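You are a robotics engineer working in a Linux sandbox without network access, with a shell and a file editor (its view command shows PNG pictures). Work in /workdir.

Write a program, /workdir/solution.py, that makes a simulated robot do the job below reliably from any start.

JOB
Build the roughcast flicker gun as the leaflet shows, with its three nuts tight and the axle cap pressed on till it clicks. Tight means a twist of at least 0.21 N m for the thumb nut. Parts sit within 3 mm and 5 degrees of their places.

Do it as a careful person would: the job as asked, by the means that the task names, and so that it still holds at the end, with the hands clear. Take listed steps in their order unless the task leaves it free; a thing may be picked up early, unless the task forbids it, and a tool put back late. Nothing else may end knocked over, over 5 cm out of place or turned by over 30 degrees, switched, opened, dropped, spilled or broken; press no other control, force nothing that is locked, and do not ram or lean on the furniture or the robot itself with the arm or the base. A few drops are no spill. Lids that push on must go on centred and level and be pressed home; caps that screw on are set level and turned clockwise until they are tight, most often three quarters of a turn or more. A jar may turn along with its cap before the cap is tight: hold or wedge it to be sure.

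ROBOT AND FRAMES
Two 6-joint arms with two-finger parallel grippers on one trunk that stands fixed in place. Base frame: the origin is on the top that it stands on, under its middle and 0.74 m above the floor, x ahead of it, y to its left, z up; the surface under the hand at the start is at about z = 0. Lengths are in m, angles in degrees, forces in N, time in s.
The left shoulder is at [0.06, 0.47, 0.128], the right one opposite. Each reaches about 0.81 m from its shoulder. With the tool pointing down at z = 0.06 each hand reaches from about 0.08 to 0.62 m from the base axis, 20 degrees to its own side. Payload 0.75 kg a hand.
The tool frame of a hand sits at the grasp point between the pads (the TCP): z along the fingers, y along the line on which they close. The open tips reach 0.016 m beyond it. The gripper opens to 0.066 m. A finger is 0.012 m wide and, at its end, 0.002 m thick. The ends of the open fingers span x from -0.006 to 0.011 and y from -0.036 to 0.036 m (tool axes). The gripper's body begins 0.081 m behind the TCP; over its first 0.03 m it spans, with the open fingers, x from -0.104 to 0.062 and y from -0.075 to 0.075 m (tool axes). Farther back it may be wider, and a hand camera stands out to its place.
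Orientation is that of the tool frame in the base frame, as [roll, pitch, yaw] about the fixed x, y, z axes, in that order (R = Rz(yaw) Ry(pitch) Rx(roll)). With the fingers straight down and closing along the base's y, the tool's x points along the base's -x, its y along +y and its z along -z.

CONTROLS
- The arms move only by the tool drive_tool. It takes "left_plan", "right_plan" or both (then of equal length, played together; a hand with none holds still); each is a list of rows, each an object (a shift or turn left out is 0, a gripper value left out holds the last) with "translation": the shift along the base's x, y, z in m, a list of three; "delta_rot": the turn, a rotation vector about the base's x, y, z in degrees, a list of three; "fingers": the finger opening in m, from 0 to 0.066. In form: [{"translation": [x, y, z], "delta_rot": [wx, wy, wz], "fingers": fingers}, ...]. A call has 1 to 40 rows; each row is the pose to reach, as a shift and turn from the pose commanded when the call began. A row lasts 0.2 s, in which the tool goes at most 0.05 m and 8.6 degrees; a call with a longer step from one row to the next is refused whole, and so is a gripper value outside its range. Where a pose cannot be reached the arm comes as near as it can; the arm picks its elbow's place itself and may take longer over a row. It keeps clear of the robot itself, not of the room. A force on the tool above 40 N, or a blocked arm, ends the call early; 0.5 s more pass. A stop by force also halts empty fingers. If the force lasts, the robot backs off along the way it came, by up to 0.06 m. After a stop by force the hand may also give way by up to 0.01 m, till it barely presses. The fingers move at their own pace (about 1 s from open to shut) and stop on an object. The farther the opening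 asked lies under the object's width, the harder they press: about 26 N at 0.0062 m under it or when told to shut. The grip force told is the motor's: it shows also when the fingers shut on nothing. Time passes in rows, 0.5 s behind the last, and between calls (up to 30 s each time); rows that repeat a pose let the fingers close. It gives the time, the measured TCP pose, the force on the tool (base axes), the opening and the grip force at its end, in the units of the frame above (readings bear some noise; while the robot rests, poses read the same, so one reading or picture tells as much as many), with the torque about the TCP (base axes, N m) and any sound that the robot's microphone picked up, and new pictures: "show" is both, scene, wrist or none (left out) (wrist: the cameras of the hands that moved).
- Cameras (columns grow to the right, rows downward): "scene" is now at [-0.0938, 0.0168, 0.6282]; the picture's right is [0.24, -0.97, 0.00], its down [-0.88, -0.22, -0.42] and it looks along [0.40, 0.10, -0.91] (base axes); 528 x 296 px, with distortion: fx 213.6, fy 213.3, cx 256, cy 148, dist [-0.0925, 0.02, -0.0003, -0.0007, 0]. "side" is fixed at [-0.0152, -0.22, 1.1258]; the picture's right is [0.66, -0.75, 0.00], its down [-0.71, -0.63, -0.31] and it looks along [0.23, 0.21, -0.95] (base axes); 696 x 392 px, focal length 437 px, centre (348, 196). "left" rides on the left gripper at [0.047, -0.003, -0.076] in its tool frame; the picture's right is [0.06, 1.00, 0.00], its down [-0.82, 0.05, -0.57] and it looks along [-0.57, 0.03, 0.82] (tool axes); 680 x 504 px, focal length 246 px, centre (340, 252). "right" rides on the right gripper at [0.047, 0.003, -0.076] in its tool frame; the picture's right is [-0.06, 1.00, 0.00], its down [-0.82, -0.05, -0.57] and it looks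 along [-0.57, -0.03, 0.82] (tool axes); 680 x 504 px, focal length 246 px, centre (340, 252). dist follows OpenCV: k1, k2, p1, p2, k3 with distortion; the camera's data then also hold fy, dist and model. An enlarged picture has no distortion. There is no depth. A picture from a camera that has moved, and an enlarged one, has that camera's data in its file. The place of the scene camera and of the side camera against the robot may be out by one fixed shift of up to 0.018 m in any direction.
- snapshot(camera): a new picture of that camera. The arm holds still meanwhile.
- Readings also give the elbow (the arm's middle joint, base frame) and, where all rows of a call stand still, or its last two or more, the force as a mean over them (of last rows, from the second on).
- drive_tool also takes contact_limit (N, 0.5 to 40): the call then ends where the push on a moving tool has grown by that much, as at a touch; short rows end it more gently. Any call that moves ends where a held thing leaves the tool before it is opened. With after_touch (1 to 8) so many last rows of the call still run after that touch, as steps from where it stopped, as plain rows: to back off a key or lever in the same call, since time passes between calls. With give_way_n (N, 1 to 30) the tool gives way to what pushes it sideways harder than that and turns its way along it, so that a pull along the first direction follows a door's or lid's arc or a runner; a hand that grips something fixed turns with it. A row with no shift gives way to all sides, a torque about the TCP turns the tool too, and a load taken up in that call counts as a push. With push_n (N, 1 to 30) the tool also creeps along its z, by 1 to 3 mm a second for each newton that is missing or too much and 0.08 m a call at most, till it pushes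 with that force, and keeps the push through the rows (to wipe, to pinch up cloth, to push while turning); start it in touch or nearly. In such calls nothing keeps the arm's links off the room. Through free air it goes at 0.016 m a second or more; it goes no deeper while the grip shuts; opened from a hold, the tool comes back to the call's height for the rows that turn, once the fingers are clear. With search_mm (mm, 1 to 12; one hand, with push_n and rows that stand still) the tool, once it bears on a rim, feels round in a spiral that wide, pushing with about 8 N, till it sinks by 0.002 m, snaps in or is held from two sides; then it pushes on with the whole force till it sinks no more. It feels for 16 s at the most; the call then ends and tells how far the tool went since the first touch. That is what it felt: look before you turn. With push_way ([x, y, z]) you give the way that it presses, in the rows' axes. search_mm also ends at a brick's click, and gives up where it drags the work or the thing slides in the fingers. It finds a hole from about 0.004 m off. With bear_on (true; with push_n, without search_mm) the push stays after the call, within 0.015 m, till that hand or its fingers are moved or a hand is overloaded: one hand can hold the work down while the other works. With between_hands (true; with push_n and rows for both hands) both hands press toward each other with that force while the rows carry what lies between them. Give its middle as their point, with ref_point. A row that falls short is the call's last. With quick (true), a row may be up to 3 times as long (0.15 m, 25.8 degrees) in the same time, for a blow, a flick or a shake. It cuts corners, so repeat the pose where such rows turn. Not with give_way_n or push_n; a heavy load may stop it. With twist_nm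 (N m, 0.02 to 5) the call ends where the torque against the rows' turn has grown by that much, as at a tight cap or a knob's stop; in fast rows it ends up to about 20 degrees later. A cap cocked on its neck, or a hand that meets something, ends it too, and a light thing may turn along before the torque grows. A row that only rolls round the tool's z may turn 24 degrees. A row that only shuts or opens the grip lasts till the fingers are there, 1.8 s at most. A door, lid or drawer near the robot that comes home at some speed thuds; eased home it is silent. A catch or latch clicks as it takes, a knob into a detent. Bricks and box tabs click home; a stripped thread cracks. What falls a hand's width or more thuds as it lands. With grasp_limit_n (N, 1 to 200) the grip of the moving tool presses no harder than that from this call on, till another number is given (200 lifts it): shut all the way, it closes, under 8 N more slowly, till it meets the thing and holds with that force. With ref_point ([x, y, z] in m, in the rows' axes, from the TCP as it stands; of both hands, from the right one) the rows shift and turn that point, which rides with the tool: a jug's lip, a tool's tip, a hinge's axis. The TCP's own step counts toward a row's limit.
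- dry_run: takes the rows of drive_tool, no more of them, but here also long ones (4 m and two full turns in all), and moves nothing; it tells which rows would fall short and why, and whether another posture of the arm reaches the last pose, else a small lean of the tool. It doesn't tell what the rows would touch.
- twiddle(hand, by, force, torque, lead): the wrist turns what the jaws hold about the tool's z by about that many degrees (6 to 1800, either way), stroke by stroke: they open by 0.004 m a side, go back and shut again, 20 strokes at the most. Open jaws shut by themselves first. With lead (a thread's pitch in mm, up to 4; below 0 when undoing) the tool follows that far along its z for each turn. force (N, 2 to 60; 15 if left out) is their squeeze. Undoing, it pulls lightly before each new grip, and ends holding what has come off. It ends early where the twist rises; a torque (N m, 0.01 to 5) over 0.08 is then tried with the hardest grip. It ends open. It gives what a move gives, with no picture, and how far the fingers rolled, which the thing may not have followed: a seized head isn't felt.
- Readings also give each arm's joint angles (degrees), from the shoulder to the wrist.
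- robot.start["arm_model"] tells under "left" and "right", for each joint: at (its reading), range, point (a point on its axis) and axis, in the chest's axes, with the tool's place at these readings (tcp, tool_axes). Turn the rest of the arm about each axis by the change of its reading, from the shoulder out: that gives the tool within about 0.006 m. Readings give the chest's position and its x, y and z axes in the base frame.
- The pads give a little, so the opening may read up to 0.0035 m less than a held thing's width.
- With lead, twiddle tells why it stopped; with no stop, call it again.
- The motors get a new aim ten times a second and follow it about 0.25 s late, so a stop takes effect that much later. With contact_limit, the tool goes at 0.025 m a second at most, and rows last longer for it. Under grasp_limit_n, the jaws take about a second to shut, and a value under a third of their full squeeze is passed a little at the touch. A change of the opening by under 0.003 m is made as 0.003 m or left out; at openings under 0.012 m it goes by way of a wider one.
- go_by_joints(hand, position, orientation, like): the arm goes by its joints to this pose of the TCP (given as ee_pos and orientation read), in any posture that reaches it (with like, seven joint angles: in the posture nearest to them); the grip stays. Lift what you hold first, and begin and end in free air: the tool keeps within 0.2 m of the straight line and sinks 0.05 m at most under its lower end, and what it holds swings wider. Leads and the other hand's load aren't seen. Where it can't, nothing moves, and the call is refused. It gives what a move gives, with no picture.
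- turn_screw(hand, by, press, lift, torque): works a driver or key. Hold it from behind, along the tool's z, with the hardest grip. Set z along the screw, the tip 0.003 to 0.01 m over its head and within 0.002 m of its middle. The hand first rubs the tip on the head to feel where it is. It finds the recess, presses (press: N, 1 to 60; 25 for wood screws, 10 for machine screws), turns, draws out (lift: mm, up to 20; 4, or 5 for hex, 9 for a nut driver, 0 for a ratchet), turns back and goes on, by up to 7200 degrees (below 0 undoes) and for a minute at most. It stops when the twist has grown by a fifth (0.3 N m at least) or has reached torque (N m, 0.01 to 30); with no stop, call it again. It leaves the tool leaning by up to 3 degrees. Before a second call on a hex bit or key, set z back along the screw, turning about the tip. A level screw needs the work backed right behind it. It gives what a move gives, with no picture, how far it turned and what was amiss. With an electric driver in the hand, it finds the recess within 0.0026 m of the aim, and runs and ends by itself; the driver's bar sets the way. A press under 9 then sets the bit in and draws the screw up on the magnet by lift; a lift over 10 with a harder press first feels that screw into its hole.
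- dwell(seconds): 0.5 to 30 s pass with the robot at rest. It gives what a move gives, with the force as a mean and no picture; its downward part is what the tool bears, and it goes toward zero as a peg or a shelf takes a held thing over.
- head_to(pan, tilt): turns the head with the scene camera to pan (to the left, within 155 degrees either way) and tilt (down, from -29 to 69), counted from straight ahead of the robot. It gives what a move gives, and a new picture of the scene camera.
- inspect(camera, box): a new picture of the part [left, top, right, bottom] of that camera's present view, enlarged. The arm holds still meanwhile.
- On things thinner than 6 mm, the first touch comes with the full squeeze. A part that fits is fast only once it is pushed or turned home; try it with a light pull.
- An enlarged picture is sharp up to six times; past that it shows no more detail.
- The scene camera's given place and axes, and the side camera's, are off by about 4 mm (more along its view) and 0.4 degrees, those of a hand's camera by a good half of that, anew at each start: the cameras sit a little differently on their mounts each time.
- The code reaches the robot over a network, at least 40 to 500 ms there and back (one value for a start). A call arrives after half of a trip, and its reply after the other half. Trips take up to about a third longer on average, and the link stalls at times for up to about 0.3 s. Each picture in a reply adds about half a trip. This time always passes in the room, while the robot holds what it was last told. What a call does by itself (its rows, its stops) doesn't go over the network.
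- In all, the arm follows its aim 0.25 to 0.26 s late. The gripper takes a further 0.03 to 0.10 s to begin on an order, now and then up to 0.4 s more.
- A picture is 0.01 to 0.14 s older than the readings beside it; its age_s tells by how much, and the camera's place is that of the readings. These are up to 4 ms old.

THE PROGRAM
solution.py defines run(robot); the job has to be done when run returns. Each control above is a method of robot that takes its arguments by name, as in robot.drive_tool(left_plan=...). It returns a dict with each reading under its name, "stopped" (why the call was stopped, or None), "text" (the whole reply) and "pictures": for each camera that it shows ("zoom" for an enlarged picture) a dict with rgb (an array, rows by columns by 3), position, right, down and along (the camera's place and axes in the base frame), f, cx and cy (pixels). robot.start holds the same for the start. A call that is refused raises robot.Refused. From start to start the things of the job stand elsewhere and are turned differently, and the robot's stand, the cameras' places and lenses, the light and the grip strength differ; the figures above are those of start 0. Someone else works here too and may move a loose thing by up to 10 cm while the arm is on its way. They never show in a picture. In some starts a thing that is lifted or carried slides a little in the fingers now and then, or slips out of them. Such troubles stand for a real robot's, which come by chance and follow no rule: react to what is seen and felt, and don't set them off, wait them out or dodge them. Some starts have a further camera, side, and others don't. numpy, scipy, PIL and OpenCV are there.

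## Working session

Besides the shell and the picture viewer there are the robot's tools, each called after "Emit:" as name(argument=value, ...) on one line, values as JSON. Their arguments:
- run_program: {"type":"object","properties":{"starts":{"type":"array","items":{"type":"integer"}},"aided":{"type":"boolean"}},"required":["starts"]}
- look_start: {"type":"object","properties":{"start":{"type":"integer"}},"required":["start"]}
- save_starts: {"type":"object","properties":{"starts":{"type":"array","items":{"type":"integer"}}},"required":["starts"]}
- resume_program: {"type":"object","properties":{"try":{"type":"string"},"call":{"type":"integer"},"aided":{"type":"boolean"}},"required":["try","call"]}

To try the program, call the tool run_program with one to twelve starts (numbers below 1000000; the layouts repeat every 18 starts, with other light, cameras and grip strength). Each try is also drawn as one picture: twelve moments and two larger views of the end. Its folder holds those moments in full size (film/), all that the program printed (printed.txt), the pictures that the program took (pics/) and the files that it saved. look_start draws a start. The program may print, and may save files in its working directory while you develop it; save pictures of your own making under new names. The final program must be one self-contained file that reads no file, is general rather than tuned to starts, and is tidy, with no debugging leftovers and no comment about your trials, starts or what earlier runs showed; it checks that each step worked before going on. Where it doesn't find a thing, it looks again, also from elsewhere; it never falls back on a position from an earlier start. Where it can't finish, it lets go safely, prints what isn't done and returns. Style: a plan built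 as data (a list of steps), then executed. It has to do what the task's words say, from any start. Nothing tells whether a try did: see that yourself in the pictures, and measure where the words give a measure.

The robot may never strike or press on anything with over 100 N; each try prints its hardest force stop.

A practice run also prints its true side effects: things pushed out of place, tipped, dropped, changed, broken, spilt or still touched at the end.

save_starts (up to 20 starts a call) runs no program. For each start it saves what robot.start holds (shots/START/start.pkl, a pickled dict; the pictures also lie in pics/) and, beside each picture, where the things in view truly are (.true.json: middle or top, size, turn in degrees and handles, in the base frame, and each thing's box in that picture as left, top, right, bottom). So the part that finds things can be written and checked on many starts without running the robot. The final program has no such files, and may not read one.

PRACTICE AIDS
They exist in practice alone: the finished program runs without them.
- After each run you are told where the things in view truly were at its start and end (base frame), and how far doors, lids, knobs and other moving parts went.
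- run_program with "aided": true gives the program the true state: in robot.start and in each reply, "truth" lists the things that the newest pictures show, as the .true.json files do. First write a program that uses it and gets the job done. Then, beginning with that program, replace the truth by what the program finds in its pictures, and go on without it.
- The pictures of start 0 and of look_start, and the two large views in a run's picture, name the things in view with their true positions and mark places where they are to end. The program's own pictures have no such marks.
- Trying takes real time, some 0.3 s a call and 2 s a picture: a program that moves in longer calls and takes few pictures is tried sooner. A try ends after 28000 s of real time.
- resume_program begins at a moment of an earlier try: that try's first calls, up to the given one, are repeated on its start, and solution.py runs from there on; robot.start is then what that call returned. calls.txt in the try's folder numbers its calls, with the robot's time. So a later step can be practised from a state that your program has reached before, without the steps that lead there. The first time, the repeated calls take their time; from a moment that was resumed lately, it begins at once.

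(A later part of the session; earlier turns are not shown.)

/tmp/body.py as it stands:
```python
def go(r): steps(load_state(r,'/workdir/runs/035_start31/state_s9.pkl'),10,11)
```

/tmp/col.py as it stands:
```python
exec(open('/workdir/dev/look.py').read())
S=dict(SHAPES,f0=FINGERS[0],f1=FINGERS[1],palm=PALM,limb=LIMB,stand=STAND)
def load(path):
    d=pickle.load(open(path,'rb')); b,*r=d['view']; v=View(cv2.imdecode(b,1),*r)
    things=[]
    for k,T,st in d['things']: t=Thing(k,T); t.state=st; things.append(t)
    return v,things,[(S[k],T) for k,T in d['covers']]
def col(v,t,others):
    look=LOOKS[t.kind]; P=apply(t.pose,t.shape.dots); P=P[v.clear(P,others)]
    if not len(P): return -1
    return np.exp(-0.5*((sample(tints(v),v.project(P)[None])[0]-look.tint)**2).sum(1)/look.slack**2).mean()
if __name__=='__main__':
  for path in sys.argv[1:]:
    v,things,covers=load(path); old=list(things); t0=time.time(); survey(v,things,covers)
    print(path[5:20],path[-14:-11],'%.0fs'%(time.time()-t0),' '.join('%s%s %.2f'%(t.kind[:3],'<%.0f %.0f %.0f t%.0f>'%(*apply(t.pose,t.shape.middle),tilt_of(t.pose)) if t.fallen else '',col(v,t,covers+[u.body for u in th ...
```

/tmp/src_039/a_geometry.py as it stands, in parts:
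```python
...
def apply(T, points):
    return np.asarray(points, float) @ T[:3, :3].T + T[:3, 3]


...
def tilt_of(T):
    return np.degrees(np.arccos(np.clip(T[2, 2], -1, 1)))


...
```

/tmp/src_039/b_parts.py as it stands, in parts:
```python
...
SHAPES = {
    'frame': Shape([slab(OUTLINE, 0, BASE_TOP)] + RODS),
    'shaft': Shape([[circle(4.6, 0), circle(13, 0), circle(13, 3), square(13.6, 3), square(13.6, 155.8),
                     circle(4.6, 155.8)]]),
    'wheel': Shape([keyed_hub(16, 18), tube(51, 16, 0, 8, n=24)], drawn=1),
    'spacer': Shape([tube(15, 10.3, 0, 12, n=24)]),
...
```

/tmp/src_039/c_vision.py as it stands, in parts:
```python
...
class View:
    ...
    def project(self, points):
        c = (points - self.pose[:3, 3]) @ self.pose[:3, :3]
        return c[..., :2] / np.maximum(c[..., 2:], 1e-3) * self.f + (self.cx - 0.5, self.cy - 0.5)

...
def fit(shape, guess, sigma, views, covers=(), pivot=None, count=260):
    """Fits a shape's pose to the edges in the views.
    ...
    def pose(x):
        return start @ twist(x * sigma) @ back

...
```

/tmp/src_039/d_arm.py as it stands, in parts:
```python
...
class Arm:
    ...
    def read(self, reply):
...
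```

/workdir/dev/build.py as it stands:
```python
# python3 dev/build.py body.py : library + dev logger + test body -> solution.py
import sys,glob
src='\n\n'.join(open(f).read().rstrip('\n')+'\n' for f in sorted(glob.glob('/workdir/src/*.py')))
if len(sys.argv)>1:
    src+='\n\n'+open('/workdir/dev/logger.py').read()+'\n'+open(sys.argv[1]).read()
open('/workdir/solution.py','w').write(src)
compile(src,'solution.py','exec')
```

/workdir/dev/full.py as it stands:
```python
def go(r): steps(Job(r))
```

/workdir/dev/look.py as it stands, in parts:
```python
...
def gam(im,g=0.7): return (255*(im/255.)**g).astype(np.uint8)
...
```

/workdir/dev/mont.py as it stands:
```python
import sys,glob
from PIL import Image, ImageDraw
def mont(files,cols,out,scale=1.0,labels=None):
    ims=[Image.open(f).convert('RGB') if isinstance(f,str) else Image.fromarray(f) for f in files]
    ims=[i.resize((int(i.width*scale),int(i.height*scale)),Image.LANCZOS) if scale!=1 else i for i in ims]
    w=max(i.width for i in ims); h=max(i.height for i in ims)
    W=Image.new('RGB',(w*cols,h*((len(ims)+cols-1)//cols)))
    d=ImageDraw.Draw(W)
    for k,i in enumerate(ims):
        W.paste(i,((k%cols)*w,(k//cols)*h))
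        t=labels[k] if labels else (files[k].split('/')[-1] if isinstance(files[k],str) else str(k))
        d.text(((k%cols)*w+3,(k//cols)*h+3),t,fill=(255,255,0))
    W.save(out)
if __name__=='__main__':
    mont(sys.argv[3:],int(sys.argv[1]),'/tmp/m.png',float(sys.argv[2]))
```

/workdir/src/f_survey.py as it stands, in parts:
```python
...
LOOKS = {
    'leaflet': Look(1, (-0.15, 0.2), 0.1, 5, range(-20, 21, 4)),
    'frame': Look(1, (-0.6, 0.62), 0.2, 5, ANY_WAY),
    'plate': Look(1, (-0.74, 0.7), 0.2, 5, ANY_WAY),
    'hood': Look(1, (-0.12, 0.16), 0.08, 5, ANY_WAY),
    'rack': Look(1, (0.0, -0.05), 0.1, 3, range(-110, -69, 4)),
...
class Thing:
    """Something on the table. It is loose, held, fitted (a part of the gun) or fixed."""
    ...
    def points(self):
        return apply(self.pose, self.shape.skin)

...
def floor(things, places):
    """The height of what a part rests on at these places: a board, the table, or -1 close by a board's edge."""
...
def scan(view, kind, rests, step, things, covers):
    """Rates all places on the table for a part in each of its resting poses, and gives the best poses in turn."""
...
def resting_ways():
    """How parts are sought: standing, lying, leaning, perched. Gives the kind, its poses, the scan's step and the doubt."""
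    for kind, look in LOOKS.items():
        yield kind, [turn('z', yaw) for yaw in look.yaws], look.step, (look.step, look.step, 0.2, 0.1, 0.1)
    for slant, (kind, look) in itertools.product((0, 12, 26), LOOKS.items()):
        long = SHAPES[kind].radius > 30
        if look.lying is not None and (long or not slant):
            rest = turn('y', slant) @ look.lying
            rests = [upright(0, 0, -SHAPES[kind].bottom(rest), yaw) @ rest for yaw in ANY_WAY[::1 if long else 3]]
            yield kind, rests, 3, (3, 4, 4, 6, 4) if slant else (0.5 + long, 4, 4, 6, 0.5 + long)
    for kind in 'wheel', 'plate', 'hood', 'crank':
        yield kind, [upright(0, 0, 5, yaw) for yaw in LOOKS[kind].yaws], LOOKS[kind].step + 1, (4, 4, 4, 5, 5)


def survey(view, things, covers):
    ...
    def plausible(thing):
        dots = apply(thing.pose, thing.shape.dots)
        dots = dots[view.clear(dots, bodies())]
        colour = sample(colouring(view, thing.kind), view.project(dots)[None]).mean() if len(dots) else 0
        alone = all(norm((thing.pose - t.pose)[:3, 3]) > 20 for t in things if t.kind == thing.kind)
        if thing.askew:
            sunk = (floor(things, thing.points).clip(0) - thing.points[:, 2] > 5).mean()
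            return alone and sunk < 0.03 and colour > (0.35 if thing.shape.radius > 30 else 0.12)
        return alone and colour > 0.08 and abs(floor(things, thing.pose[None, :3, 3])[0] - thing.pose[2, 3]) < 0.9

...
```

```bash
cd /workdir; cat src/j_job.py; cat dev/drop.py; cat dev/logger.py
```

```text
# ---------------------------------------------------------------- the job

TIGHT, ATTEMPTS = 0.32, 8
NUT_OPENING, NUT_GATE = 52, GATE * (0.4, 1, 1, 0.4, 1, 1)


class Job(Worker):
    """The actions that the steps of the plan name."""

    def __init__(self, robot):
        super().__init__(robot)
        self.whim = 0.0

    @property
    def clicked(self):
        return 'snap' in self.rig.heard or 'click' in self.rig.heard

    def do(self, step):
        upset = False
        for attempt in range(ATTEMPTS):
            try:
                self.whim = attempt
                if upset and self.bench.all('fitted'):
                    self.free_hands()
                    self.look_around()
                return getattr(self, step.action)(step)
            except Trouble as trouble:
                print('%s: %s' % (step.name, trouble))
                TRACE('TROUBLE', step.name, trouble)
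                upset = not isinstance(trouble, Moved)
                if isinstance(trouble, Lost):
                    self.forget_held()
        raise Trouble('it failed %d times' % ATTEMPTS)

    def forget_held(self):
        for arm in list(self.held):
            self.forget(self.held[arm][0], self.part(arm))
            del self.held[arm]

    def get_ready(self, step):
        view = self.rig.prepare()
        self.bench.walls = find_walls(view)
        survey(view, self.bench.things, STANDS)
        if not self.bench.all('fitted'):
            raise Trouble('the frame is not to be seen')

    def stage(self, step):
        """Moves a part aside now if the gun would be in the way of taking it when its turn comes."""
        turn_of = next(k for k, s in enumerate(PLAN) if s.kind == step.kind and s.action == 'mount')
        later = self.bench.ahead([s for s in PLAN[:turn_of] if s.action == 'mount'])
        for thing in self.bench.all('loose', step.kind):
            hold = later.choose(thing, later.seat(PLAN[turn_of]), PLAN[turn_of].top)
            if not hold or hold.cost > 5:
                self.bring(thing, PLAN[turn_of], later, hold.cost if hold else np.inf)

    def bring(self, thing, step, later, limit):
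        way = self.bench.detour(thing, step, later, limit, self.whim)
        TRACE('detour', thing.kind, limit, way and (way[0].arm.side, way[0].cost, way[1]))
        if way:
            self.take(way[0])
            self.put_down(way[0].arm, way[1])
        return bool(way)

    def pick(self, step):
        """Takes a part for a step; one that no single hold brings to its seat is first put somewhere handier."""
        def best_hold():
            holds = [self.bench.choose(t, self.bench.seat(step), step.top, self.whim) for t in self.bench.all('loose', step.kind)]
            return min(filter(None, holds), key=lambda hold: hold.cost, default=None)

        if not self.bench.all('loose', step.kind):
            self.look_around()
        if not self.bench.all('loose', step.kind):
            self.search(step.kind)
        hold = best_hold()
        for _ in range(3):
            thing, cost = (hold.thing, hold.cost) if hold else (self.bench.all('loose', step.kind)[0], np.inf)
            if cost < 7 + self.whim or not self.bring(thing, step, self.bench, cost):
                break
            hold = best_hold()
        if not hold:
            self.forget(thing, thing.pose)
            self.search(step.kind)
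            raise Moved('there is no way to take it')
        TRACE('==', step.name, hold.arm.side, hold.cost, hold.thing.pose, hold.grip, hold.spin, hold.drop)
        self.take(hold)
        return hold

    def find_guide(self, arm, step, hover, shunned):
        """Looks at the held part, and at the tip that it is to go over from a place where nothing hides that."""
        thing, place = self.held[arm]
        if step.guide is None:
            self.travel(arm, hover)
            self.inspect_held(arm)
            return True
        if step.guide == 'shaft':
            guide, spot, doubt = self.bench.all('fitted', 'shaft')[0], (0, 0, SHAFT_TOP - BASE_TOP), (1.5, 1.5, 0.5, 0.3, 0.3, 4)
        elif step.guide == 'frame':
            guide, spot, doubt = self.bench.frame, (*step.at, step.mouths[0]), (2, 2, 0.5, 0.1, 0.1, 1)
        else:
            guide = Thing(step.guide, self.bench.frame.pose @ shift(*step.at))
            spot, doubt = (0, 0, step.top), (1.5, 1.5, 0.5, 0.01, 0.01, 0.01)
        ring = apply(guide.pose, np.r_[circle(10, 0, n=8), circle(10, -12, n=8)] + spot)
        space, load, options = self.bench.space(arm), self.load(arm), []
        for radius, angle in itertools.product((0, 20, 35, 50, 70, 100), range(0, 360, 30)):
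            tool = shift(*polar(radius, angle)) @ hover
            cost = strain(arm, [tool]) + radius / 25 + 5 * sum(norm((tool - other)[:3, 3]) < 30 for other in shunned)
            if cost < np.inf:
                seen = arm.glance(arm.flaws.solve(tool)).clear(ring, arm.jaws(tool) + [(thing.shape, tool @ place)], 25)
                options.append((cost - 12 * seen.mean(), tool))
        tool = next((T for _, T in sorted(options, key=lambda o: o[0]) if space.gap(arm.flaws.solve(T), load) > 10), hover)
        self.travel(arm, tool)
        shunned.append(tool)
        wide = arm.look()
        self.inspect_held(arm, wide)
        found = self.sight(arm, guide, doubt, spot, wide)
        if found.likely and guide.kind == 'shaft':
            self.bench.shift_gun(shift(*apply(guide.pose, spot)), shift(*apply(found.pose, spot)))
            guide.pose = found.pose
        elif found.likely:
            self.bench.shift_gun(guide.pose @ shift(*spot), found.pose @ shift(*spot))
        return found.likely

    def enter(self, arm, mouth, wiggle, free):
        """Lowers the held part through a mouth. Where it meets the rim it wiggles; what is on its guide is stirred too."""
        def at(z, aside=(0, 0), roll=0):
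            return arm.flaws.solve(self.carry(arm, shift(*aside, z) @ mouth)) + (0, 0, 0, 0, 0, wiggle * roll)

        ways = [[at(1), at(-3), at(-6)], [at(-7, roll=s) for s in (1, -1, 1, -1, 0)]]
        for radius in () if free else (3, 4, 5):
            ways.append([at(-6, polar(radius, 45 * k), (-1) ** k) for k in range(9)] + [at(-7)])
        for _ in range(3):
            arm.play([at(13) - GATE] * free + [at(13), at(9), at(5)], free=free)
            TRACE('above', untwist(inv(mouth) @ self.part(arm)))
            for way in ways:
                arm.play(way, free=False)
                TRACE('peck', untwist(inv(mouth) @ self.part(arm)), arm.force)
                if (self.part(arm) - mouth)[2, 3] < -3.5 - (not free):
                    return True
            arm.play([at(4), at(14)], free=False)
        return False

    def lower(self, arm, seat, drop, mouth):
        """Lets the held part down its guide to a height over its seat; tells whether it is safely on."""
        for _ in range(2):
            reply = arm.move(self.carry(arm, shift(z=drop - 1) @ seat), 5, free=False, contact_limit=12)
            TRACE('down', untwist(inv(seat) @ self.part(arm)), arm.force, reply['stopped'])
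            miss = (self.part(arm) - seat)[:3, 3]
            if miss[2] < drop + 4 or not reply['stopped']:
                break
        return miss[2] < max(drop + 6, mouth - seat[2, 3] - 12) and norm(miss[:2]) < 4.5

    def thread(self, step, hold):
        """Brings the held part over its guide and down it. Gives the seat."""
        arm, shunned = hold.arm, []
        for _ in range(5):
            self.locate_gun(arm)
            hover = self.carry(arm, shift(z=step.top + HOVER - step.seat) @ self.bench.seat(step, hold.spin))
            if not self.find_guide(arm, step, hover, shunned):
                continue
            seat = self.bench.seat(step, hold.spin)
            arm.move(self.carry(arm, shift(z=step.top + 12 - step.seat) @ seat), 15)
            if all(self.enter(arm, shift(z=mouth - step.seat) @ seat, step.wiggle, k == 0) for k, mouth in enumerate(step.mouths)):
                seat = upright(*seat[:3, 3], yaw_of(self.bench.frame.pose) + hold.spin)
                if self.lower(arm, seat, hold.drop, step.mouths[-1]):
                    return seat
            arm.move(self.carry(arm, shift(z=step.top + HOVER - step.seat) @ seat), 10, free=False)
        raise Trouble('it does not go on')

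    def mount(self, step):
        hold = self.pick(step)
        arm, thing, self.rig.heard = hold.arm, hold.thing, ''
        try:
            seat, placed = self.thread(step, hold), True
        except Lost:
            seat, placed = self.bench.seat(step, hold.spin), False
        if placed and step.kind == 'cap':
            self.push(arm, self.carry(arm, seat), 33)
        self.release(arm, seat, 'fitted')
        self.rise(arm)
        self.check_seat(step, arm, hold, placed)

    def check_seat(self, step, arm, hold, placed):
        """Sees that a part is on its seat. One that was placed there and cannot be made out must not turn up elsewhere."""
        thing = hold.thing
        seat, hanging = thing.pose, raised(thing.pose, np.arange(12, step.top - step.seat, 10))
        found = self.sight(arm, thing, (1, 1, 2, 0.5, 0.5, GRIPS[step.kind].play), rivals=hanging)
        miss = (found.pose - seat)[:3, 3]
        TRACE('seated', step.name, apart(step.kind, seat, found.pose), found.merit)
        if found.likely and norm(miss) < 6:
            if found.sure and step.kind in ('shaft', 'nut', 'cap'):
                thing.pose = found.pose
        elif found.sure and miss[2] > 6:
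            thing.pose, thing.state = found.pose, 'loose'
            raise Trouble('the %s hangs above its seat' % step.kind)
        else:
            self.forget(thing, hold.pose)
            self.look_around()
            if not placed or sum(t.kind == step.kind for t in self.bench.things) == LOOKS[step.kind].count:
                raise Trouble('the %s is not on its seat' % step.kind)
            self.bench.things.append(thing)

    def push(self, arm, tool, depth):
        """Pushes the cap down from a pose of the tool, harder and harder, till it clicks."""
        for z in range(4, depth, 4):
            last = self.clicked
            reply = arm.play([arm.flaws.solve(shift(z=-z) @ tool)], 3, free=False)
            TRACE('press', z, untwist(inv(tool) @ arm.tool), arm.force, self.rig.heard)
            if last or reply['stopped']:
                break
        arm.move(tool, 8, free=False)

    def over(self, point, height):
        """The arm that stands most upright over a point of the gun, and its tool's pose that far above the point."""
        options = []
        for arm in self.arms:
            heading = np.degrees(np.arctan2(*(point - SHOULDER[arm.side])[1::-1]))
            tool = arm.leant(shift(*point) @ pointing(heading) @ shift(z=-height), height)
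            options.append((180 - tilt_of(tool) + strain(arm, [tool]) + abs(arm.tool - tool)[:3, 3].max() / 200, arm, tool))
        return min(options, key=lambda o: o[0])[1:]

    def press(self, step):
        """Presses the cap with the shut fingertips, unless it has clicked already."""
        if self.clicked:
            return
        cap = self.bench.all('fitted', 'cap')[0]
        arm, tool = self.over(apply(cap.pose, (0, 0, cap.shape.high[2])), 16)
        tool = tool @ shift(x=-3)
        self.park(*(other for other in self.arms if other is not arm))
        self.travel(arm, arm.leant(shift(z=25) @ tool))
        arm.grip(0)
        arm.move(shift(z=4) @ tool, 6, rest=1)
        self.push(arm, tool, 45)
        self.rise(arm)
        if not self.clicked:
            raise Trouble('no click was heard')

    def straddle(self, arm, nut, roll):
        """Sets the open fingers round a nut on its rod, the wrist's axis through it and as upright as the reach allows."""
        arm.play([arm.goal], fingers=NUT_OPENING, rest=1, free=False)
        arm.play([arm.goal - NUT_GATE], free=False)
        arm.regain()
        arm.roll(roll - NUT_GATE[5] - arm.goal[5])
        found = self.sight(arm, nut, (1.5, 1.5, 1.5, 0.2, 0.2, 7))
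        if found.likely:
            self.bench.shift_gun(shift(*nut.pose[:3, 3]), shift(*found.pose[:3, 3]))
            nut.pose = upright(*found.pose[:3, 3], yaw_of(found.pose))
        posture = np.r_[arm.flaws.solve(self.nut_grip(arm, nut))[:5], roll]
        for _ in range(3):
            arm.play([posture - NUT_GATE, posture], rest=1)
            TRACE('regrip', untwist(inv(arm.flaws.tool(posture)) @ arm.tool)[:3], 180 - tilt_of(arm.tool))
            if norm((arm.tool - arm.flaws.tool(posture))[:3, 3]) < 2.5:
                break

    @staticmethod
    def clasp(arm, squeeze):
        arm.grip(0, grasp_limit_n=squeeze)
        if abs(arm.width - GRIPS['nut'].width) > 4.5:
            raise Trouble('the fingers did not close on the nut')

    @staticmethod
    def nut_grip(arm, nut):
        middle = apply(nut.pose, (0, 0, 9))
        heading = np.degrees(np.arctan2(*(middle - SHOULDER[arm.side])[1::-1]))
        tool = arm.leant(shift(*middle) @ pointing(heading) @ shift(z=-9.5), 9.5)
        return tool @ shift(z=(tilt_of(tool) - 180) / 5)

    def screw(self, step):
        """Runs a nut down with whole strokes of the wrist, then tightens it by small steps."""
        rod_top = apply(self.bench.frame.pose, (*step.at, ROD_TOP))
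        nut = min(self.bench.all('fitted', 'nut'), key=lambda t: norm(t.pose[:3, 3] - rod_top))
        arm, idle, last = self.over(rod_top, 0)[0], [], np.inf
        self.park(*(other for other in self.arms if other is not arm))
        arm.grip(NUT_OPENING)
        self.travel(arm, arm.leant(shift(z=45) @ self.nut_grip(arm, nut)))
        arm.move(self.nut_grip(arm, nut), 10, free=False)
        try:
            for _ in range(14):
                self.straddle(arm, nut, -165)
                height, usual = nut.pose[2, 3] - step.seat, np.median(idle or [0.1])
                near, stalled, last = height < 1.8 * PITCH, last - height < 0.3 * PITCH, height
                self.clasp(arm, FIRM_GRIP if near else LIGHT_GRIP)
                if self.stroke(arm, nut, near, usual) and not stalled:
                    idle.append(arm.torque)
                elif near and self.tighten(arm, nut, usual):
                    return
        finally:
            arm.grip(NUT_OPENING)
            self.rise(arm)
        raise Trouble('the nut does not get tight')

    @staticmethod
    def stroke(arm, nut, near, idle):
        """Turns the wrist to its end, bit by bit near the nut's seat; tells whether the nut ran freely."""
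        for end in range(-110, 166, 55) if near else [165]:
            start = arm.q[5]
            reply = arm.roll(end - arm.goal[5], 8.5 if near else 23.5, twist_nm=0.16 if near else 0.35)
            nut.pose = nut.pose @ turn('z', start - arm.q[5])
            TRACE('stroke', arm.q[5], arm.torque, arm.width, arm.force, bool(reply['stopped']))
            if abs(arm.width - GRIPS['nut'].width) > 4.5:
                raise Trouble('the nut slid out of the fingers')
            if reply['stopped'] or arm.torque > idle + 0.16:
                return False
        return True

    def tighten(self, arm, nut, idle):
        """Turns by small steps with the hardest grip; tells whether the twist, beyond the idle one, says tight."""
        self.straddle(arm, nut, -35)
        self.clasp(arm, FULL_GRIP)
        twists = []
        for _ in range(14):
            arm.roll(4)
            twists.append(arm.torque - idle)
            TRACE('tighten', '%.2f' % arm.torque)
            if min(twists[-2:]) > TIGHT and len(twists) > 1:
                return True
        return np.median(sorted(twists)[-5:]) > TIGHT - 0.06

    def finish(self, step):
        self.park(*self.arms)

    def let_go(self):
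        with contextlib.suppress(Trouble):
            self.free_hands()
        for arm in list(self.held):
            with contextlib.suppress(Trouble):
                arm.move(shift(z=-apply(arm.tool, self.load(arm))[:, 2].min()) @ arm.tool, 5, free=False, contact_limit=8)
                self.release(arm, self.part(arm), 'loose')
                self.rise(arm)


AXLE, ON_SHAFT, ON_ROD = (0, 0), ('shaft', AXLE_TOP, [SHAFT_TOP]), ('rod', ROD_TOP, [ROD_TOP])
PLAN = [
    Step('calibrate and find the parts', 'get_ready'),
    Step('bring the crank within reach', 'stage', 'crank'),
    Step('square shaft', 'mount', 'shaft', AXLE, 4, 'frame', AXLE_TOP, [AXLE_TOP]),
    Step('first wheel', 'mount', 'wheel', AXLE, 7, *ON_SHAFT),
    Step('first spacer', 'mount', 'spacer', AXLE, 25, *ON_SHAFT),
    Step('second wheel', 'mount', 'wheel', AXLE, 37, *ON_SHAFT),
    Step('second spacer', 'mount', 'spacer', AXLE, 55, *ON_SHAFT),
    Step('third wheel', 'mount', 'wheel', AXLE, 67, *ON_SHAFT),
    Step('third spacer', 'mount', 'spacer', AXLE, 85, *ON_SHAFT),
    Step('fourth wheel', 'mount', 'wheel', AXLE, 97, *ON_SHAFT),
    Step('handle', 'mount', 'handle', ROD_A, 4, 'frame', ROD_TOP, [ROD_TOP, THREAD_END]),
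    Step('flicker bar', 'mount', 'bar', PIN_D, 4, 'frame', PIN_TOP + 20, [PIN_TOP]),
    Step('hood', 'mount', 'hood', AXLE, 4, None, AXLE_TOP, [ROD_TOP, THREAD_END], wiggle=1.2),
    Step('upper plate', 'mount', 'plate', AXLE, 117, None, AXLE_TOP, [SHAFT_TOP, ROD_TOP], wiggle=2),
    Step('set on the first nut', 'mount', 'nut', ROD_A, 129, *ON_ROD),
    Step('tighten the first nut', 'screw', 'nut', ROD_A, 121),
    Step('set on the second nut', 'mount', 'nut', ROD_B, 129, *ON_ROD),
    Step('tighten the second nut', 'screw', 'nut', ROD_B, 121),
    Step('set on the third nut', 'mount', 'nut', ROD_C, 129, *ON_ROD),
    Step('tighten the third nut', 'screw', 'nut', ROD_C, 121),
    Step('crank', 'mount', 'crank', AXLE, 143, *ON_SHAFT),
    Step('axle cap', 'mount', 'cap', AXLE, 160, 'axle', AXLE_TOP, [AXLE_TOP]),
    Step('press the cap home', 'press'),
    Step('take the hands away', 'finish'),
]


def run(robot):
    job = Job(robot)
    for k, step in enumerate(PLAN):
        try:
            job.do(step)
        except Exception as trouble:
            job.let_go()
            print('Stopped at "%s": %s. Not done: %s.' % (step.name, trouble, ', '.join(s.name for s in PLAN[k:])))
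            return
    print('The flicker gun is built.')
GROUPS=[('shaft','spacer','plate','cap'),('bar','wheel','nut','crank'),('handle','hood','nut','cap')]
def go(r):
    seed=int(abs(r.start['left_ee_pos'][0])*1e4+abs(r.start['right_ee_pos'][1])*1e4+r.start['pictures']['left']['rgb'].sum())
    rng=np.random.default_rng(seed); todo=set(GROUPS[seed%3]); job=Job(r); call=job.rig.call
    def hooked(name,**kw):
        for arm,(thing,_) in job.held.items():
            rows=kw.get(arm.side+'_plan')
            if rows and len(rows)>=12 and thing.kind in todo and PLAN[DEV['k']].action=='mount' and np.linalg.norm(rows[-1]['translation'])>0.12:
                k=int(rng.integers(0,0.35*len(rows))); todo.remove(thing.kind)
                rows[k]['fingers']=(arm.width+12)/1000; rows[k+5]['fingers']=0.0
                TRACE('TROUBLE (test drop)',thing.kind,k,len(rows))
        return call(name,**kw)
    job.rig.call=hooked
    steps(job)
import pickle,time,traceback,os
np.set_printoptions(precision=2,suppress=True,linewidth=200)
class Logged:
    def __init__(s,r): s._r=r; s.start=r.start; s.Refused=r.Refused; s.log=[]; s.tag=''; s.last=r.start
    def __getattr__(s,n):
        if n.startswith('_'): raise AttributeError(n)
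        def f(**kw):
            t=time.time(); r=getattr(s._r,n)(**kw); s.log.append((n,s.tag,kw,{k:v for k,v in r.items() if k!='pictures'},time.time()-t))
            if 'time_s' in r: s.last=r
            return r
        return f
    def save(s): pickle.dump(({k:v for k,v in s.start.items() if k!='pictures'},s.log),open('log.pkl','wb'))
DEV={'n':0,'base':0}
OUT=open('trace.txt','w')
def fmt(a):
    if isinstance(a,(float,np.floating)): return '%.2f'%a
    if isinstance(a,np.ndarray) and a.shape==(4,4): return '<%.1f %.1f %.1f y%.1f t%.1f>'%(*a[:3,3],yaw_of(a),tilt_of(a))
    if isinstance(a,tuple): return '('+' '.join(fmt(x) for x in a)+')'
    return str(a)
def pack(v): return (cv2.imencode('.jpg',v.rgb,[cv2.IMWRITE_JPEG_QUALITY,97,cv2.IMWRITE_JPEG_SAMPLING_FACTOR,cv2.IMWRITE_JPEG_SAMPLING_FACTOR_444])[1],v.pose,v.f,v.cx,v.cy)
def named(covers):
    names={id(v):k for k,v in SHAPES.items()}; names.update({id(FINGERS[0]):'f0',id(FINGERS[1]):'f1',id(STAND):'stand',id(PALM):'palm',id(LIMB):'limb'})
    return [(names[id(s)],T) for s,T in covers]
def TRACE(what,*a):
    r=DEV['r']; head='%d %.0fs'%(len(r.log)+DEV['base'],r.last['time_s'])
    if what=='sight':
        thing,found,views,covers=a; DEV['n']+=1
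        os.makedirs('sights',exist_ok=True)
        pickle.dump(dict(kind=thing.kind,guess=thing.pose,pose=found.pose,views=[pack(v) for v in views],covers=named(covers)),open('sights/%03d.pkl'%DEV['n'],'wb'))
        print(head,'sight#%d'%DEV['n'],thing.kind,fmt(found.pose),'d',untwist(inv(thing.pose)@found.pose).round(1),'m %.2f/%.2f seen %.2f'%(found.score,found.firm,found.seen),file=OUT,flush=True)
    else: print(head,what,*[fmt(x) for x in a],file=OUT,flush=True)
survey0=survey
def survey(view,things,covers):
    before=[(t.kind,t.pose,t.state) for t in things]; old=list(things); DEV['n']+=1; os.makedirs('sights',exist_ok=True)
    pickle.dump(dict(view=pack(view),things=before,covers=named(covers)),open('sights/%03d_survey.pkl'%DEV['n'],'wb'))
    survey0(view,things,covers)
    TRACE('survey#%d'%DEV['n'],'gone',*[(t.kind,t.pose) for t in old if t not in things],'new',*[(t.kind,t.pose) for t in things if t not in old],'missing',[k for k,l in LOOKS.items() if sum(t.kind==k for t in things)<l.count])
def save_state(job,name):
    r=DEV['r']; rig=job.rig; call=len(r.log)+DEV['base']; b=job.bench
    d=dict(call=call,head=rig.head_flaw,lens=rig.lens,walls=b.walls,things=[{k:v for k,v in t.__dict__.items() if k!='shape'} for t in b.things],
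        arms={s:dict({k:v for k,v in a.__dict__.items() if k not in('rig','flaws')},values=a.flaws.values) for s,a in rig.arms.items()},
        held={a.side:(b.things.index(t),p) for a,(t,p) in job.held.items()},start={'pictures':{k:dict(v,rgb=np.zeros_like(v['rgb'])) for k,v in r.start['pictures'].items()}},
        job={k:v for k,v in job.__dict__.items() if k not in('rig','bench','arms','held')})
    import gzip
    pickle.dump(d,gzip.open('state_%s.pkl'%name,'wb',1)); TRACE('STATE',name,call)
def load_state(r,path):
    import gzip
    d=pickle.load(gzip.open(path,'rb')); DEV['base']=d['call']
    now=r.start; r.start=dict(now,pictures=d['start']['pictures'])
    job=Job.__new__(Job); d['job'].pop('clicked',0); d['job'].setdefault('clues',{}); job.__dict__.update(d['job']); rig=job.rig=Rig.__new__(Rig); rig.robot=r; rig.heard=''; rig.lens=d['lens']; rig.head_flaw=d['head']; rig.arms={}
    for s,v in d['arms'].items():
        a=Arm.__new__(Arm); a.flaws=Flaws(s,v.pop('values')); a.__dict__.update(v); a.rig=rig; rig.arms[s]=a
    job.arms=list(rig.arms.values()); job.bench=Bench(job.arms,[],d['walls'])
    for v in d['things']: t=Thing(v['kind'],v['pose']); t.__dict__.update(v); job.bench.things.append(t)
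    job.held={rig.arms[s]:(job.bench.things[i],p) for s,(i,p) in d['held'].items()}
    if 'time_s' not in r.last: r.last=dict(time_s=0)
    DEV['job']=job
    return job
def steps(job,first=0,last=99):
    DEV['job']=job
    for k in range(first,min(last+1,len(PLAN))):
        DEV['k']=k; job.do(PLAN[k]); save_state(job,'s%d'%k); DEV['r'].save()
    print('DONE')
def run(robot):
    r=DEV['r']=Logged(robot); t=time.time()
    try: go(r)
    except Exception as e:
        print('step',DEV.get('k'),repr(e)); traceback.print_exc(file=OUT)
        if 'job' in DEV: save_state(DEV['job'],'crash')
    finally: r.save(); OUT.flush(); print('wall %.0f cpu %.0f calls %d'%(time.time()-t,time.process_time(),len(r.log)))
```

```bash
cd /workdir; ls runs | tail -12; cat dev/look.py | head -40; ls runs/039_start54/sights | grep survey; ls runs/039_start57/sights | grep survey; grep -n "survey\|TROUBLE" runs/039_start54/trace.txt | cut -c1-260 | tail -20
```

```text
038_start46
038_start47
038_start49
039_start50
039_start51
039_start52
039_start53
039_start54
039_start55
039_start56
039_start57
039_start58
# dev helpers: load sources, start-2 views, overlays
import sys,glob,pickle,time
sys.path.insert(0,'/workdir/dev')
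for f in sorted(glob.glob('/workdir/src/*.py')): exec(compile(open(f).read(),f,'exec'))
from mont import mont
np.set_printoptions(precision=2,suppress=True,linewidth=200)
def gam(im,g=0.7): return (255*(im/255.)**g).astype(np.uint8)
def overlay(view,things,covers=(),g=0.7,crop=False,gap=5,out=None):
    im=gam(view.rgb,g).copy(); allp=[]
    k=1
    for sh,T in things:
        P,D=view.contour(sh,T,list(covers)+[t for t in things if t[1] is not T],gap)
        if len(P): allp.append(view.project(apply(T,P)))
    if crop and allp:
        a=np.concatenate(allp); x0,y0=np.maximum(a.min(0)-25,0).astype(int); x1,y1=(a.max(0)+25).astype(int)
        im=im[y0:y1,x0:x1]; k=min(680/im.shape[1],504/im.shape[0]); im=cv2.resize(im,None,fx=k,fy=k,interpolation=cv2.INTER_CUBIC)
        allp=[(p-(x0,y0)+.5)*k-.5 for p in allp]
    cols=[(0,255,0),(255,0,255),(0,255,255),(255,255,0),(255,60,60)]
    for i,p in enumerate(allp):
        for u in p: cv2.circle(im,(int(u[0]*16),int(u[1]*16)),13,cols[i%5],-1,cv2.LINE_AA,4)
    return im
def old_views():
    V=pickle.load(open('/workdir/dev/views2.pkl','rb')); o={}
    for k,v in V.items():
        T=np.eye(4); T[:3,:3]=v['R']; T[:3,3]=v['t']*1000
        o[k]=View(v['rgb'],T,v['f'],v['cx'],v['cy']); o[k].src=v
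    return o
def rect(v,T,half,res,grid=10,g=0.6):
    n=int(2*half/res); a=(np.arange(n)+.5)*res-half
    P=apply(T,np.stack(list(np.meshgrid(a,-a))+[np.zeros((n,n))],-1))
    uv=v.project(P).astype(np.float32)
    im=gam(cv2.remap(v.rgb,uv[...,0],uv[...,1],cv2.INTER_CUBIC),g)
    if grid:
        gg=im.copy()
        for s in np.arange(-int(half/grid),int(half/grid)+1):
            i=int((s*grid+half)/res); col=(255,0,0) if s==0 else (0,255,0)
            cv2.line(gg,(i,0),(i,n),col); cv2.line(gg,(0,i),(n,i),col)
        im=cv2.addWeighted(im,0.7,gg,0.3,0)
    return im
def TRACE(*a): pass
001_survey.pkl
025_survey.pkl
037_survey.pkl
039_survey.pkl
081_survey.pkl
083_survey.pkl
085_survey.pkl
087_survey.pkl
089_survey.pkl
091_survey.pkl
093_survey.pkl
095_survey.pkl
001_survey.pkl
017_survey.pkl
019_survey.pkl
051_survey.pkl
052_survey.pkl
076_survey.pkl
078_survey.pkl
080_survey.pkl
081_survey.pkl
082_survey.pkl
085_survey.pkl
087_survey.pkl
088_survey.pkl
089_survey.pkl
090_survey.pkl
091_survey.pkl
092_survey.pkl
093_survey.pkl
094_survey.pkl
095_survey.pkl
096_survey.pkl
097_survey.pkl
099_survey.pkl
101_survey.pkl
102_survey.pkl
103_survey.pkl
104_survey.pkl
105_survey.pkl
106_survey.pkl
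107_survey.pkl
108_survey.pkl
109_survey.pkl
110_survey.pkl
137_survey.pkl
139_survey.pkl
187_survey.pkl
189_survey.pkl
86:230 460s survey#37 gone new (wheel <25.1 118.1 -0.0 y-3.3 t0.0>) missing []
87:230 460s TROUBLE second wheel the wheel is not on its seat
89:242 460s survey#39 gone new missing []
203:409 796s TROUBLE (test drop) bar 0 28
207:428 817s survey#81 gone new (bar <333.5 471.5 6.8 y74.3 t90.2>) missing []
208:428 817s TROUBLE flicker bar the bar is not on its seat
210:440 817s survey#83 gone new missing []
212:440 817s TROUBLE flicker bar there is no way to take it
214:452 817s survey#85 gone new missing []
216:452 817s TROUBLE flicker bar there is no way to take it
218:464 817s survey#87 gone new missing []
220:464 817s TROUBLE flicker bar there is no way to take it
222:476 817s survey#89 gone new missing []
224:476 817s TROUBLE flicker bar there is no way to take it
226:488 817s survey#91 gone new missing []
228:488 817s TROUBLE flicker bar there is no way to take it
230:500 817s survey#93 gone new missing []
232:500 817s TROUBLE flicker bar there is no way to take it
234:512 817s survey#95 gone new missing []
236:512 817s TROUBLE flicker bar there is no way to take it
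```

```bash
cd /workdir; cat > /tmp/b1.py <<'E'
exec(open('/tmp/col.py').read().split("if __name__")[0])
ims=[]
for path,c in (('runs/039_start54/sights/081_survey.pkl',(341,525,15)),('runs/039_start57/sights/076_survey.pkl',(467,373,10))):
    v,things,covers=load(path)
    u=v.project(np.array(c,float)).astype(int)
    im=gam(v.rgb)[max(u[1]-110,0):u[1]+110,max(u[0]-140,0):u[0]+140]
    ims.append(cv2.resize(im,None,fx=2.4,fy=2.4,interpolation=cv2.INTER_CUBIC))
    for kind,rests,step,doubt in resting_ways():
        if kind!='bar': continue
        bodies=covers+[t.body for t in things]
        for T in itertools.islice(scan(v,kind,rests,step,things,bodies),6):
            f=fit(SHAPES[kind],T,(*doubt,0.01),[v],bodies); t=Thing(kind,f.pose)
            if norm(apply(T,t.shape.middle)[:2]-c[:2])<90:
                print(path[9:16],'t0 %.0f'%tilt_of(T),apply(T,t.shape.middle).round(),'->',apply(f.pose,t.shape.middle).round(),'t%.1f'%tilt_of(f.pose),'m %.2f/%.2f seen %.2f'%(f.score,f.firm,f.seen),'sunk %.2f'%(floor(things, t.points).clip(0) - t.points[:, 2] > 5).mean(),'col %.2f'%col(v,t,bodies))
    print([(t.kind,t.pose[:3,3].round(),t.state) for t in things if t.kind in('rack','plate','bar')])
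h=min(i.shape[0] for i in ims)
cv2.imwrite('/tmp/m.png',np.hstack([i[:h] for i in ims])[...,::-1])
E
python3 /tmp/b1.py
```

```text
start54 t0 0 [320. 506.  56.] -> [320. 506.  55.] t0.0 m 0.15/0.07 seen 0.98 sunk 0.00 col 0.57
start54 t0 90 [351. 537.   7.] -> [350. 527.   5.] t91.4 m 0.85/0.74 seen 0.65 sunk 0.10 col 0.74
start54 t0 90 [342. 528.   7.] -> [348. 524.   7.] t90.0 m 0.85/0.60 seen 0.64 sunk 0.12 col 0.75
start54 t0 90 [360. 567.   7.] -> [360. 567.   7.] t90.1 m 0.41/0.02 seen 0.97 sunk 0.00 col 0.54
start54 t0 90 [348. 516.   7.] -> [346. 515.   7.] t90.1 m 0.80/0.02 seen 0.54 sunk 0.17 col 0.74
start54 t0 102 [340. 518.  18.] -> [342. 523.  20.] t100.6 m 0.65/0.32 seen 1.03 sunk 0.00 col 0.73
start54 t0 102 [339. 505.  18.] -> [338. 506.  17.] t101.5 m 0.80/0.70 seen 0.61 sunk 0.15 col 0.71
start54 t0 102 [345. 532.  18.] -> [345. 532.  18.] t102.2 m 0.59/0.10 seen 0.66 sunk 0.06 col 0.70
start54 t0 102 [325. 485.  32.] -> [326. 494.  35.] t111.3 m 0.61/0.33 seen 0.96 sunk 0.00 col 0.72
start54 t0 116 [329. 492.  30.] -> [329. 498.  32.] t119.1 m 0.49/0.12 seen 1.02 sunk 0.00 col 0.74
start54 t0 116 [320. 480.  44.] -> [316. 485.  45.] t123.1 m 0.27/0.15 seen 1.02 sunk 0.00 col 0.66
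start54 t0 116 [341. 534.  30.] -> [341. 534.  29.] t116.3 m 0.44/0.05 seen 1.02 sunk 0.00 col 0.72
start54 t0 116 [333. 510.  30.] -> [334. 510.  30.] t116.3 m 0.59/0.08 seen 0.67 sunk 0.10 col 0.70
start54 t0 116 [334. 522.  30.] -> [337. 522.  30.] t114.4 m 0.55/0.03 seen 1.00 sunk 0.00 col 0.75
[('plate', array([380., 290.,  -0.]), 'loose'), ('rack', array([335., 460.,  -0.]), 'fixed')]
start57 t0 90 [465. 372.  11.] -> [465. 371.  11.] t89.7 m 0.68/0.45 seen 1.00 sunk 0.00 col 0.22
start57 t0 90 [483. 357.  11.] -> [482. 358.  11.] t89.9 m 0.47/0.05 seen 1.00 sunk 0.00 col 0.17
start57 t0 90 [474. 381.   7.] -> [469. 373.   6.] t91.2 m 0.76/0.47 seen 0.80 sunk 0.00 col 0.26
start57 t0 90 [412. 435.  21.] -> [412. 427.  20.] t89.5 m 0.61/0.21 seen 1.04 sunk 0.00 col 0.03
start57 t0 102 [452. 365.  22.] -> [452. 365.  23.] t101.9 m 0.66/0.55 seen 1.01 sunk 0.00 col 0.20
start57 t0 102 [464. 358.  22.] -> [457. 363.  22.] t99.6 m 0.63/0.26 seen 0.99 sunk 0.00 col 0.22
start57 t0 102 [479. 347.  22.] -> [478. 346.  22.] t101.9 m 0.43/0.08 seen 0.99 sunk 0.00 col 0.16
start57 t0 102 [455. 378.  18.] -> [454. 373.  16.] t105.3 m 0.68/0.36 seen 0.99 sunk 0.03 col 0.31
start57 t0 102 [425. 429.  18.] -> [424. 428.  19.] t102.1 m 0.62/0.20 seen 0.97 sunk 0.09 col 0.03
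start57 t0 102 [409. 429.  18.] -> [408. 429.  18.] t100.9 m 0.59/0.20 seen 0.96 sunk 0.09 col 0.03
start57 t0 116 [449. 354.  34.] -> [445. 356.  34.] t113.2 m 0.62/0.30 seen 1.00 sunk 0.00 col 0.20
start57 t0 116 [435. 369.  30.] -> [436. 369.  30.] t116.0 m 0.62/0.23 seen 0.97 sunk 0.00 col 0.31
start57 t0 116 [459. 348.  34.] -> [461. 345.  33.] t119.6 m 0.47/0.15 seen 0.98 sunk 0.00 col 0.18
start57 t0 116 [429. 421.  30.] -> [431. 420.  31.] t118.5 m 0.54/0.15 seen 0.81 sunk 0.09 col 0.03
[('plate', array([435., 286.,  -0.]), 'loose'), ('rack', array([380., 460.,  -0.]), 'fixed')]
```

View /tmp/m.png

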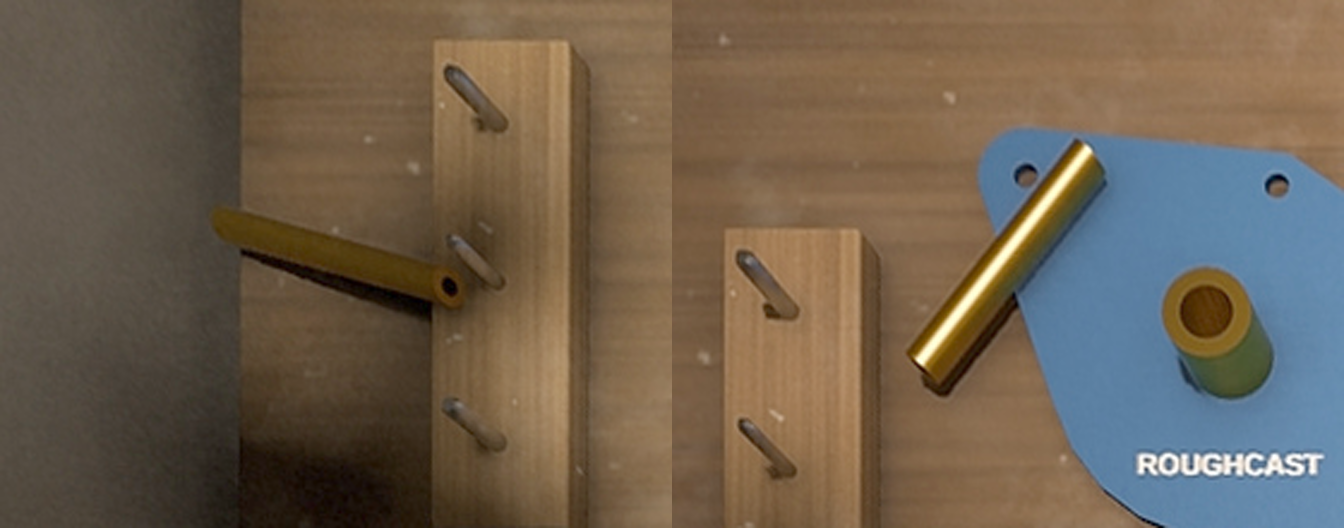

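```bash
cd /workdir; python3 - <<'E'
p='src/f_survey.py'; s=open(p).read()
s=s.replace("itertools.product((0, 12, 26), LOOKS.items())","itertools.product((0, 8, 16, 26), LOOKS.items())")
s=s.replace("colour > (0.35 if thing.shape.radius > 30 else 0.12)","colour > (0.35 if thing.shape.radius > 30 and thing.kind != 'bar' else 0.15)")
open(p,'w').write(s)
E
(python3 /tmp/col.py runs/039_start54/sights/{081,083}_survey.pkl runs/039_start57/sights/{001,076,078}_survey.pkl > /tmp/o1 &  python3 /tmp/col.py runs/039_start57/sights/{080,081,082}_survey.pkl runs/039_start5{0,1}/sights/001_survey.pkl > /tmp/o2; wait); cat /tmp/o1 /tmp/o2; grep -m1 survey runs/039_start57/trace.txt | tail -c 200
```

```text
039_start54/sig 081 8s bar<346 527 13 t98> 0.75
039_start54/sig 083 0s 
039_start57/sig 001 50s lea 0.45 fra 0.80 pla 0.82 hoo 0.60 rac 0.74 cra 0.45 whe 0.72 whe 0.62 whe 0.63 whe 0.61 spa 0.60 spa 0.65 sha 0.52 han 0.83 bar 0.57 nut 0.60 nut 0.79 nut 0.66 cap 0.58
039_start57/sig 076 3s bar<469 373 6 t91> 0.26
039_start57/sig 078 4s bar<469 373 6 t91> 0.27
039_start57/sig 080 4s bar<469 373 6 t91> 0.25
039_start57/sig 081 13s 
039_start57/sig 082 11s bar<430 351 34 t117> 0.53
039_start50/sig 001 46s lea 0.58 fra 0.78 pla 0.82 hoo 0.49 rac 0.71 cra 0.57 whe 0.58 whe 0.58 whe 0.60 whe 0.59 spa 0.74 spa 0.70 spa 0.78 sha 0.50 han 0.74 bar 0.57 nut 0.47 nut 0.90 nut 0.93 cap 0.48
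039_start51/sig 001 47s lea 0.57 fra 0.79 pla 0.82 hoo 0.69 rac 0.79 cra 0.44 whe 0.72 whe 0.66 whe 0.52 whe 0.72 spa 0.58 spa 0.46 spa 0.26 sha 0.60 han 0.79 bar 0.56 nut 0.72 nut 0.58 nut 0.55 cap 0.65
0>) (bar <380.5 460.8 14.0 y0.0 t0.0>) (nut <307.7 -138.1 -0.0 y2.7 t0.0>) (nut <163.2 176.5 -0.0 y2.6 t0.0>) (nut <173.3 82.9 -0.0 y-3.6 t0.0>) (cap <468.3 -139.6 -0.0 y0.0 t0.0>) missing ['spacer']
```

```bash
cd /workdir; python3 dev/build.py dev/full.py; cat dev/end.py dev/nuts.py dev/t.sh
```

```text
import pickle,sys
for run in sys.argv[1:]:
    start,log=pickle.load(open(run+'/log.pkl','rb'))
    last={}
    for i,(n,tag,kw,r,t) in enumerate(log):
        seen={}
        for th in r.get('truth') or []: seen.setdefault(th['name'],[]).append(th)
        for k,v in seen.items(): last[k]=(i,v)
    print(run[-11:],len(log),' '.join('%s@%d %s'%(k.split()[-1],i,[(round(t['centre'][2]*1000),t['yaw'],t.get('tilt')) for t in v]) for k,(i,v) in last.items() if any(w in k for w in('crank','frame','cap','plate'))))
import sys,re
for run in sys.argv[1:]:
    line=''
    for l in open(run+'/trace.txt'):
        w=l.split()
        if len(w)<3: continue
        if w[2].startswith('sight') and w[3]=='nut': z=w[6]
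        if w[2]=='regrip': line+=' |%s:'%z
        if w[2]=='stroke': line+=' %s%s%s'%(w[4].lstrip('0'),'' if abs(float(w[5])-26)<1.6 else '(w%s)'%w[5][:2],'!' if w[-1]=='True' else '')
        if w[2]=='tighten': line+=' t'+w[3].lstrip('0')
        if w[2]=='TROUBLE' and line: line+=' XX'
        if w[2]=='STATE' and line:
            parts=line.split('|'); print(run[-2:],w[3],len(parts)-1,'|'.join(parts[-(3+2*line.count('XX')):])); line=''
# dev/t.sh run from to : trace lines by call number
awk -v a=$2 -v b=$3 '$1>=a && $1<=b' /workdir/runs/$1/trace.txt | sed -E 's/ +/ /g; s/\[ /[/g' | cut -c1-${4:-170}
```

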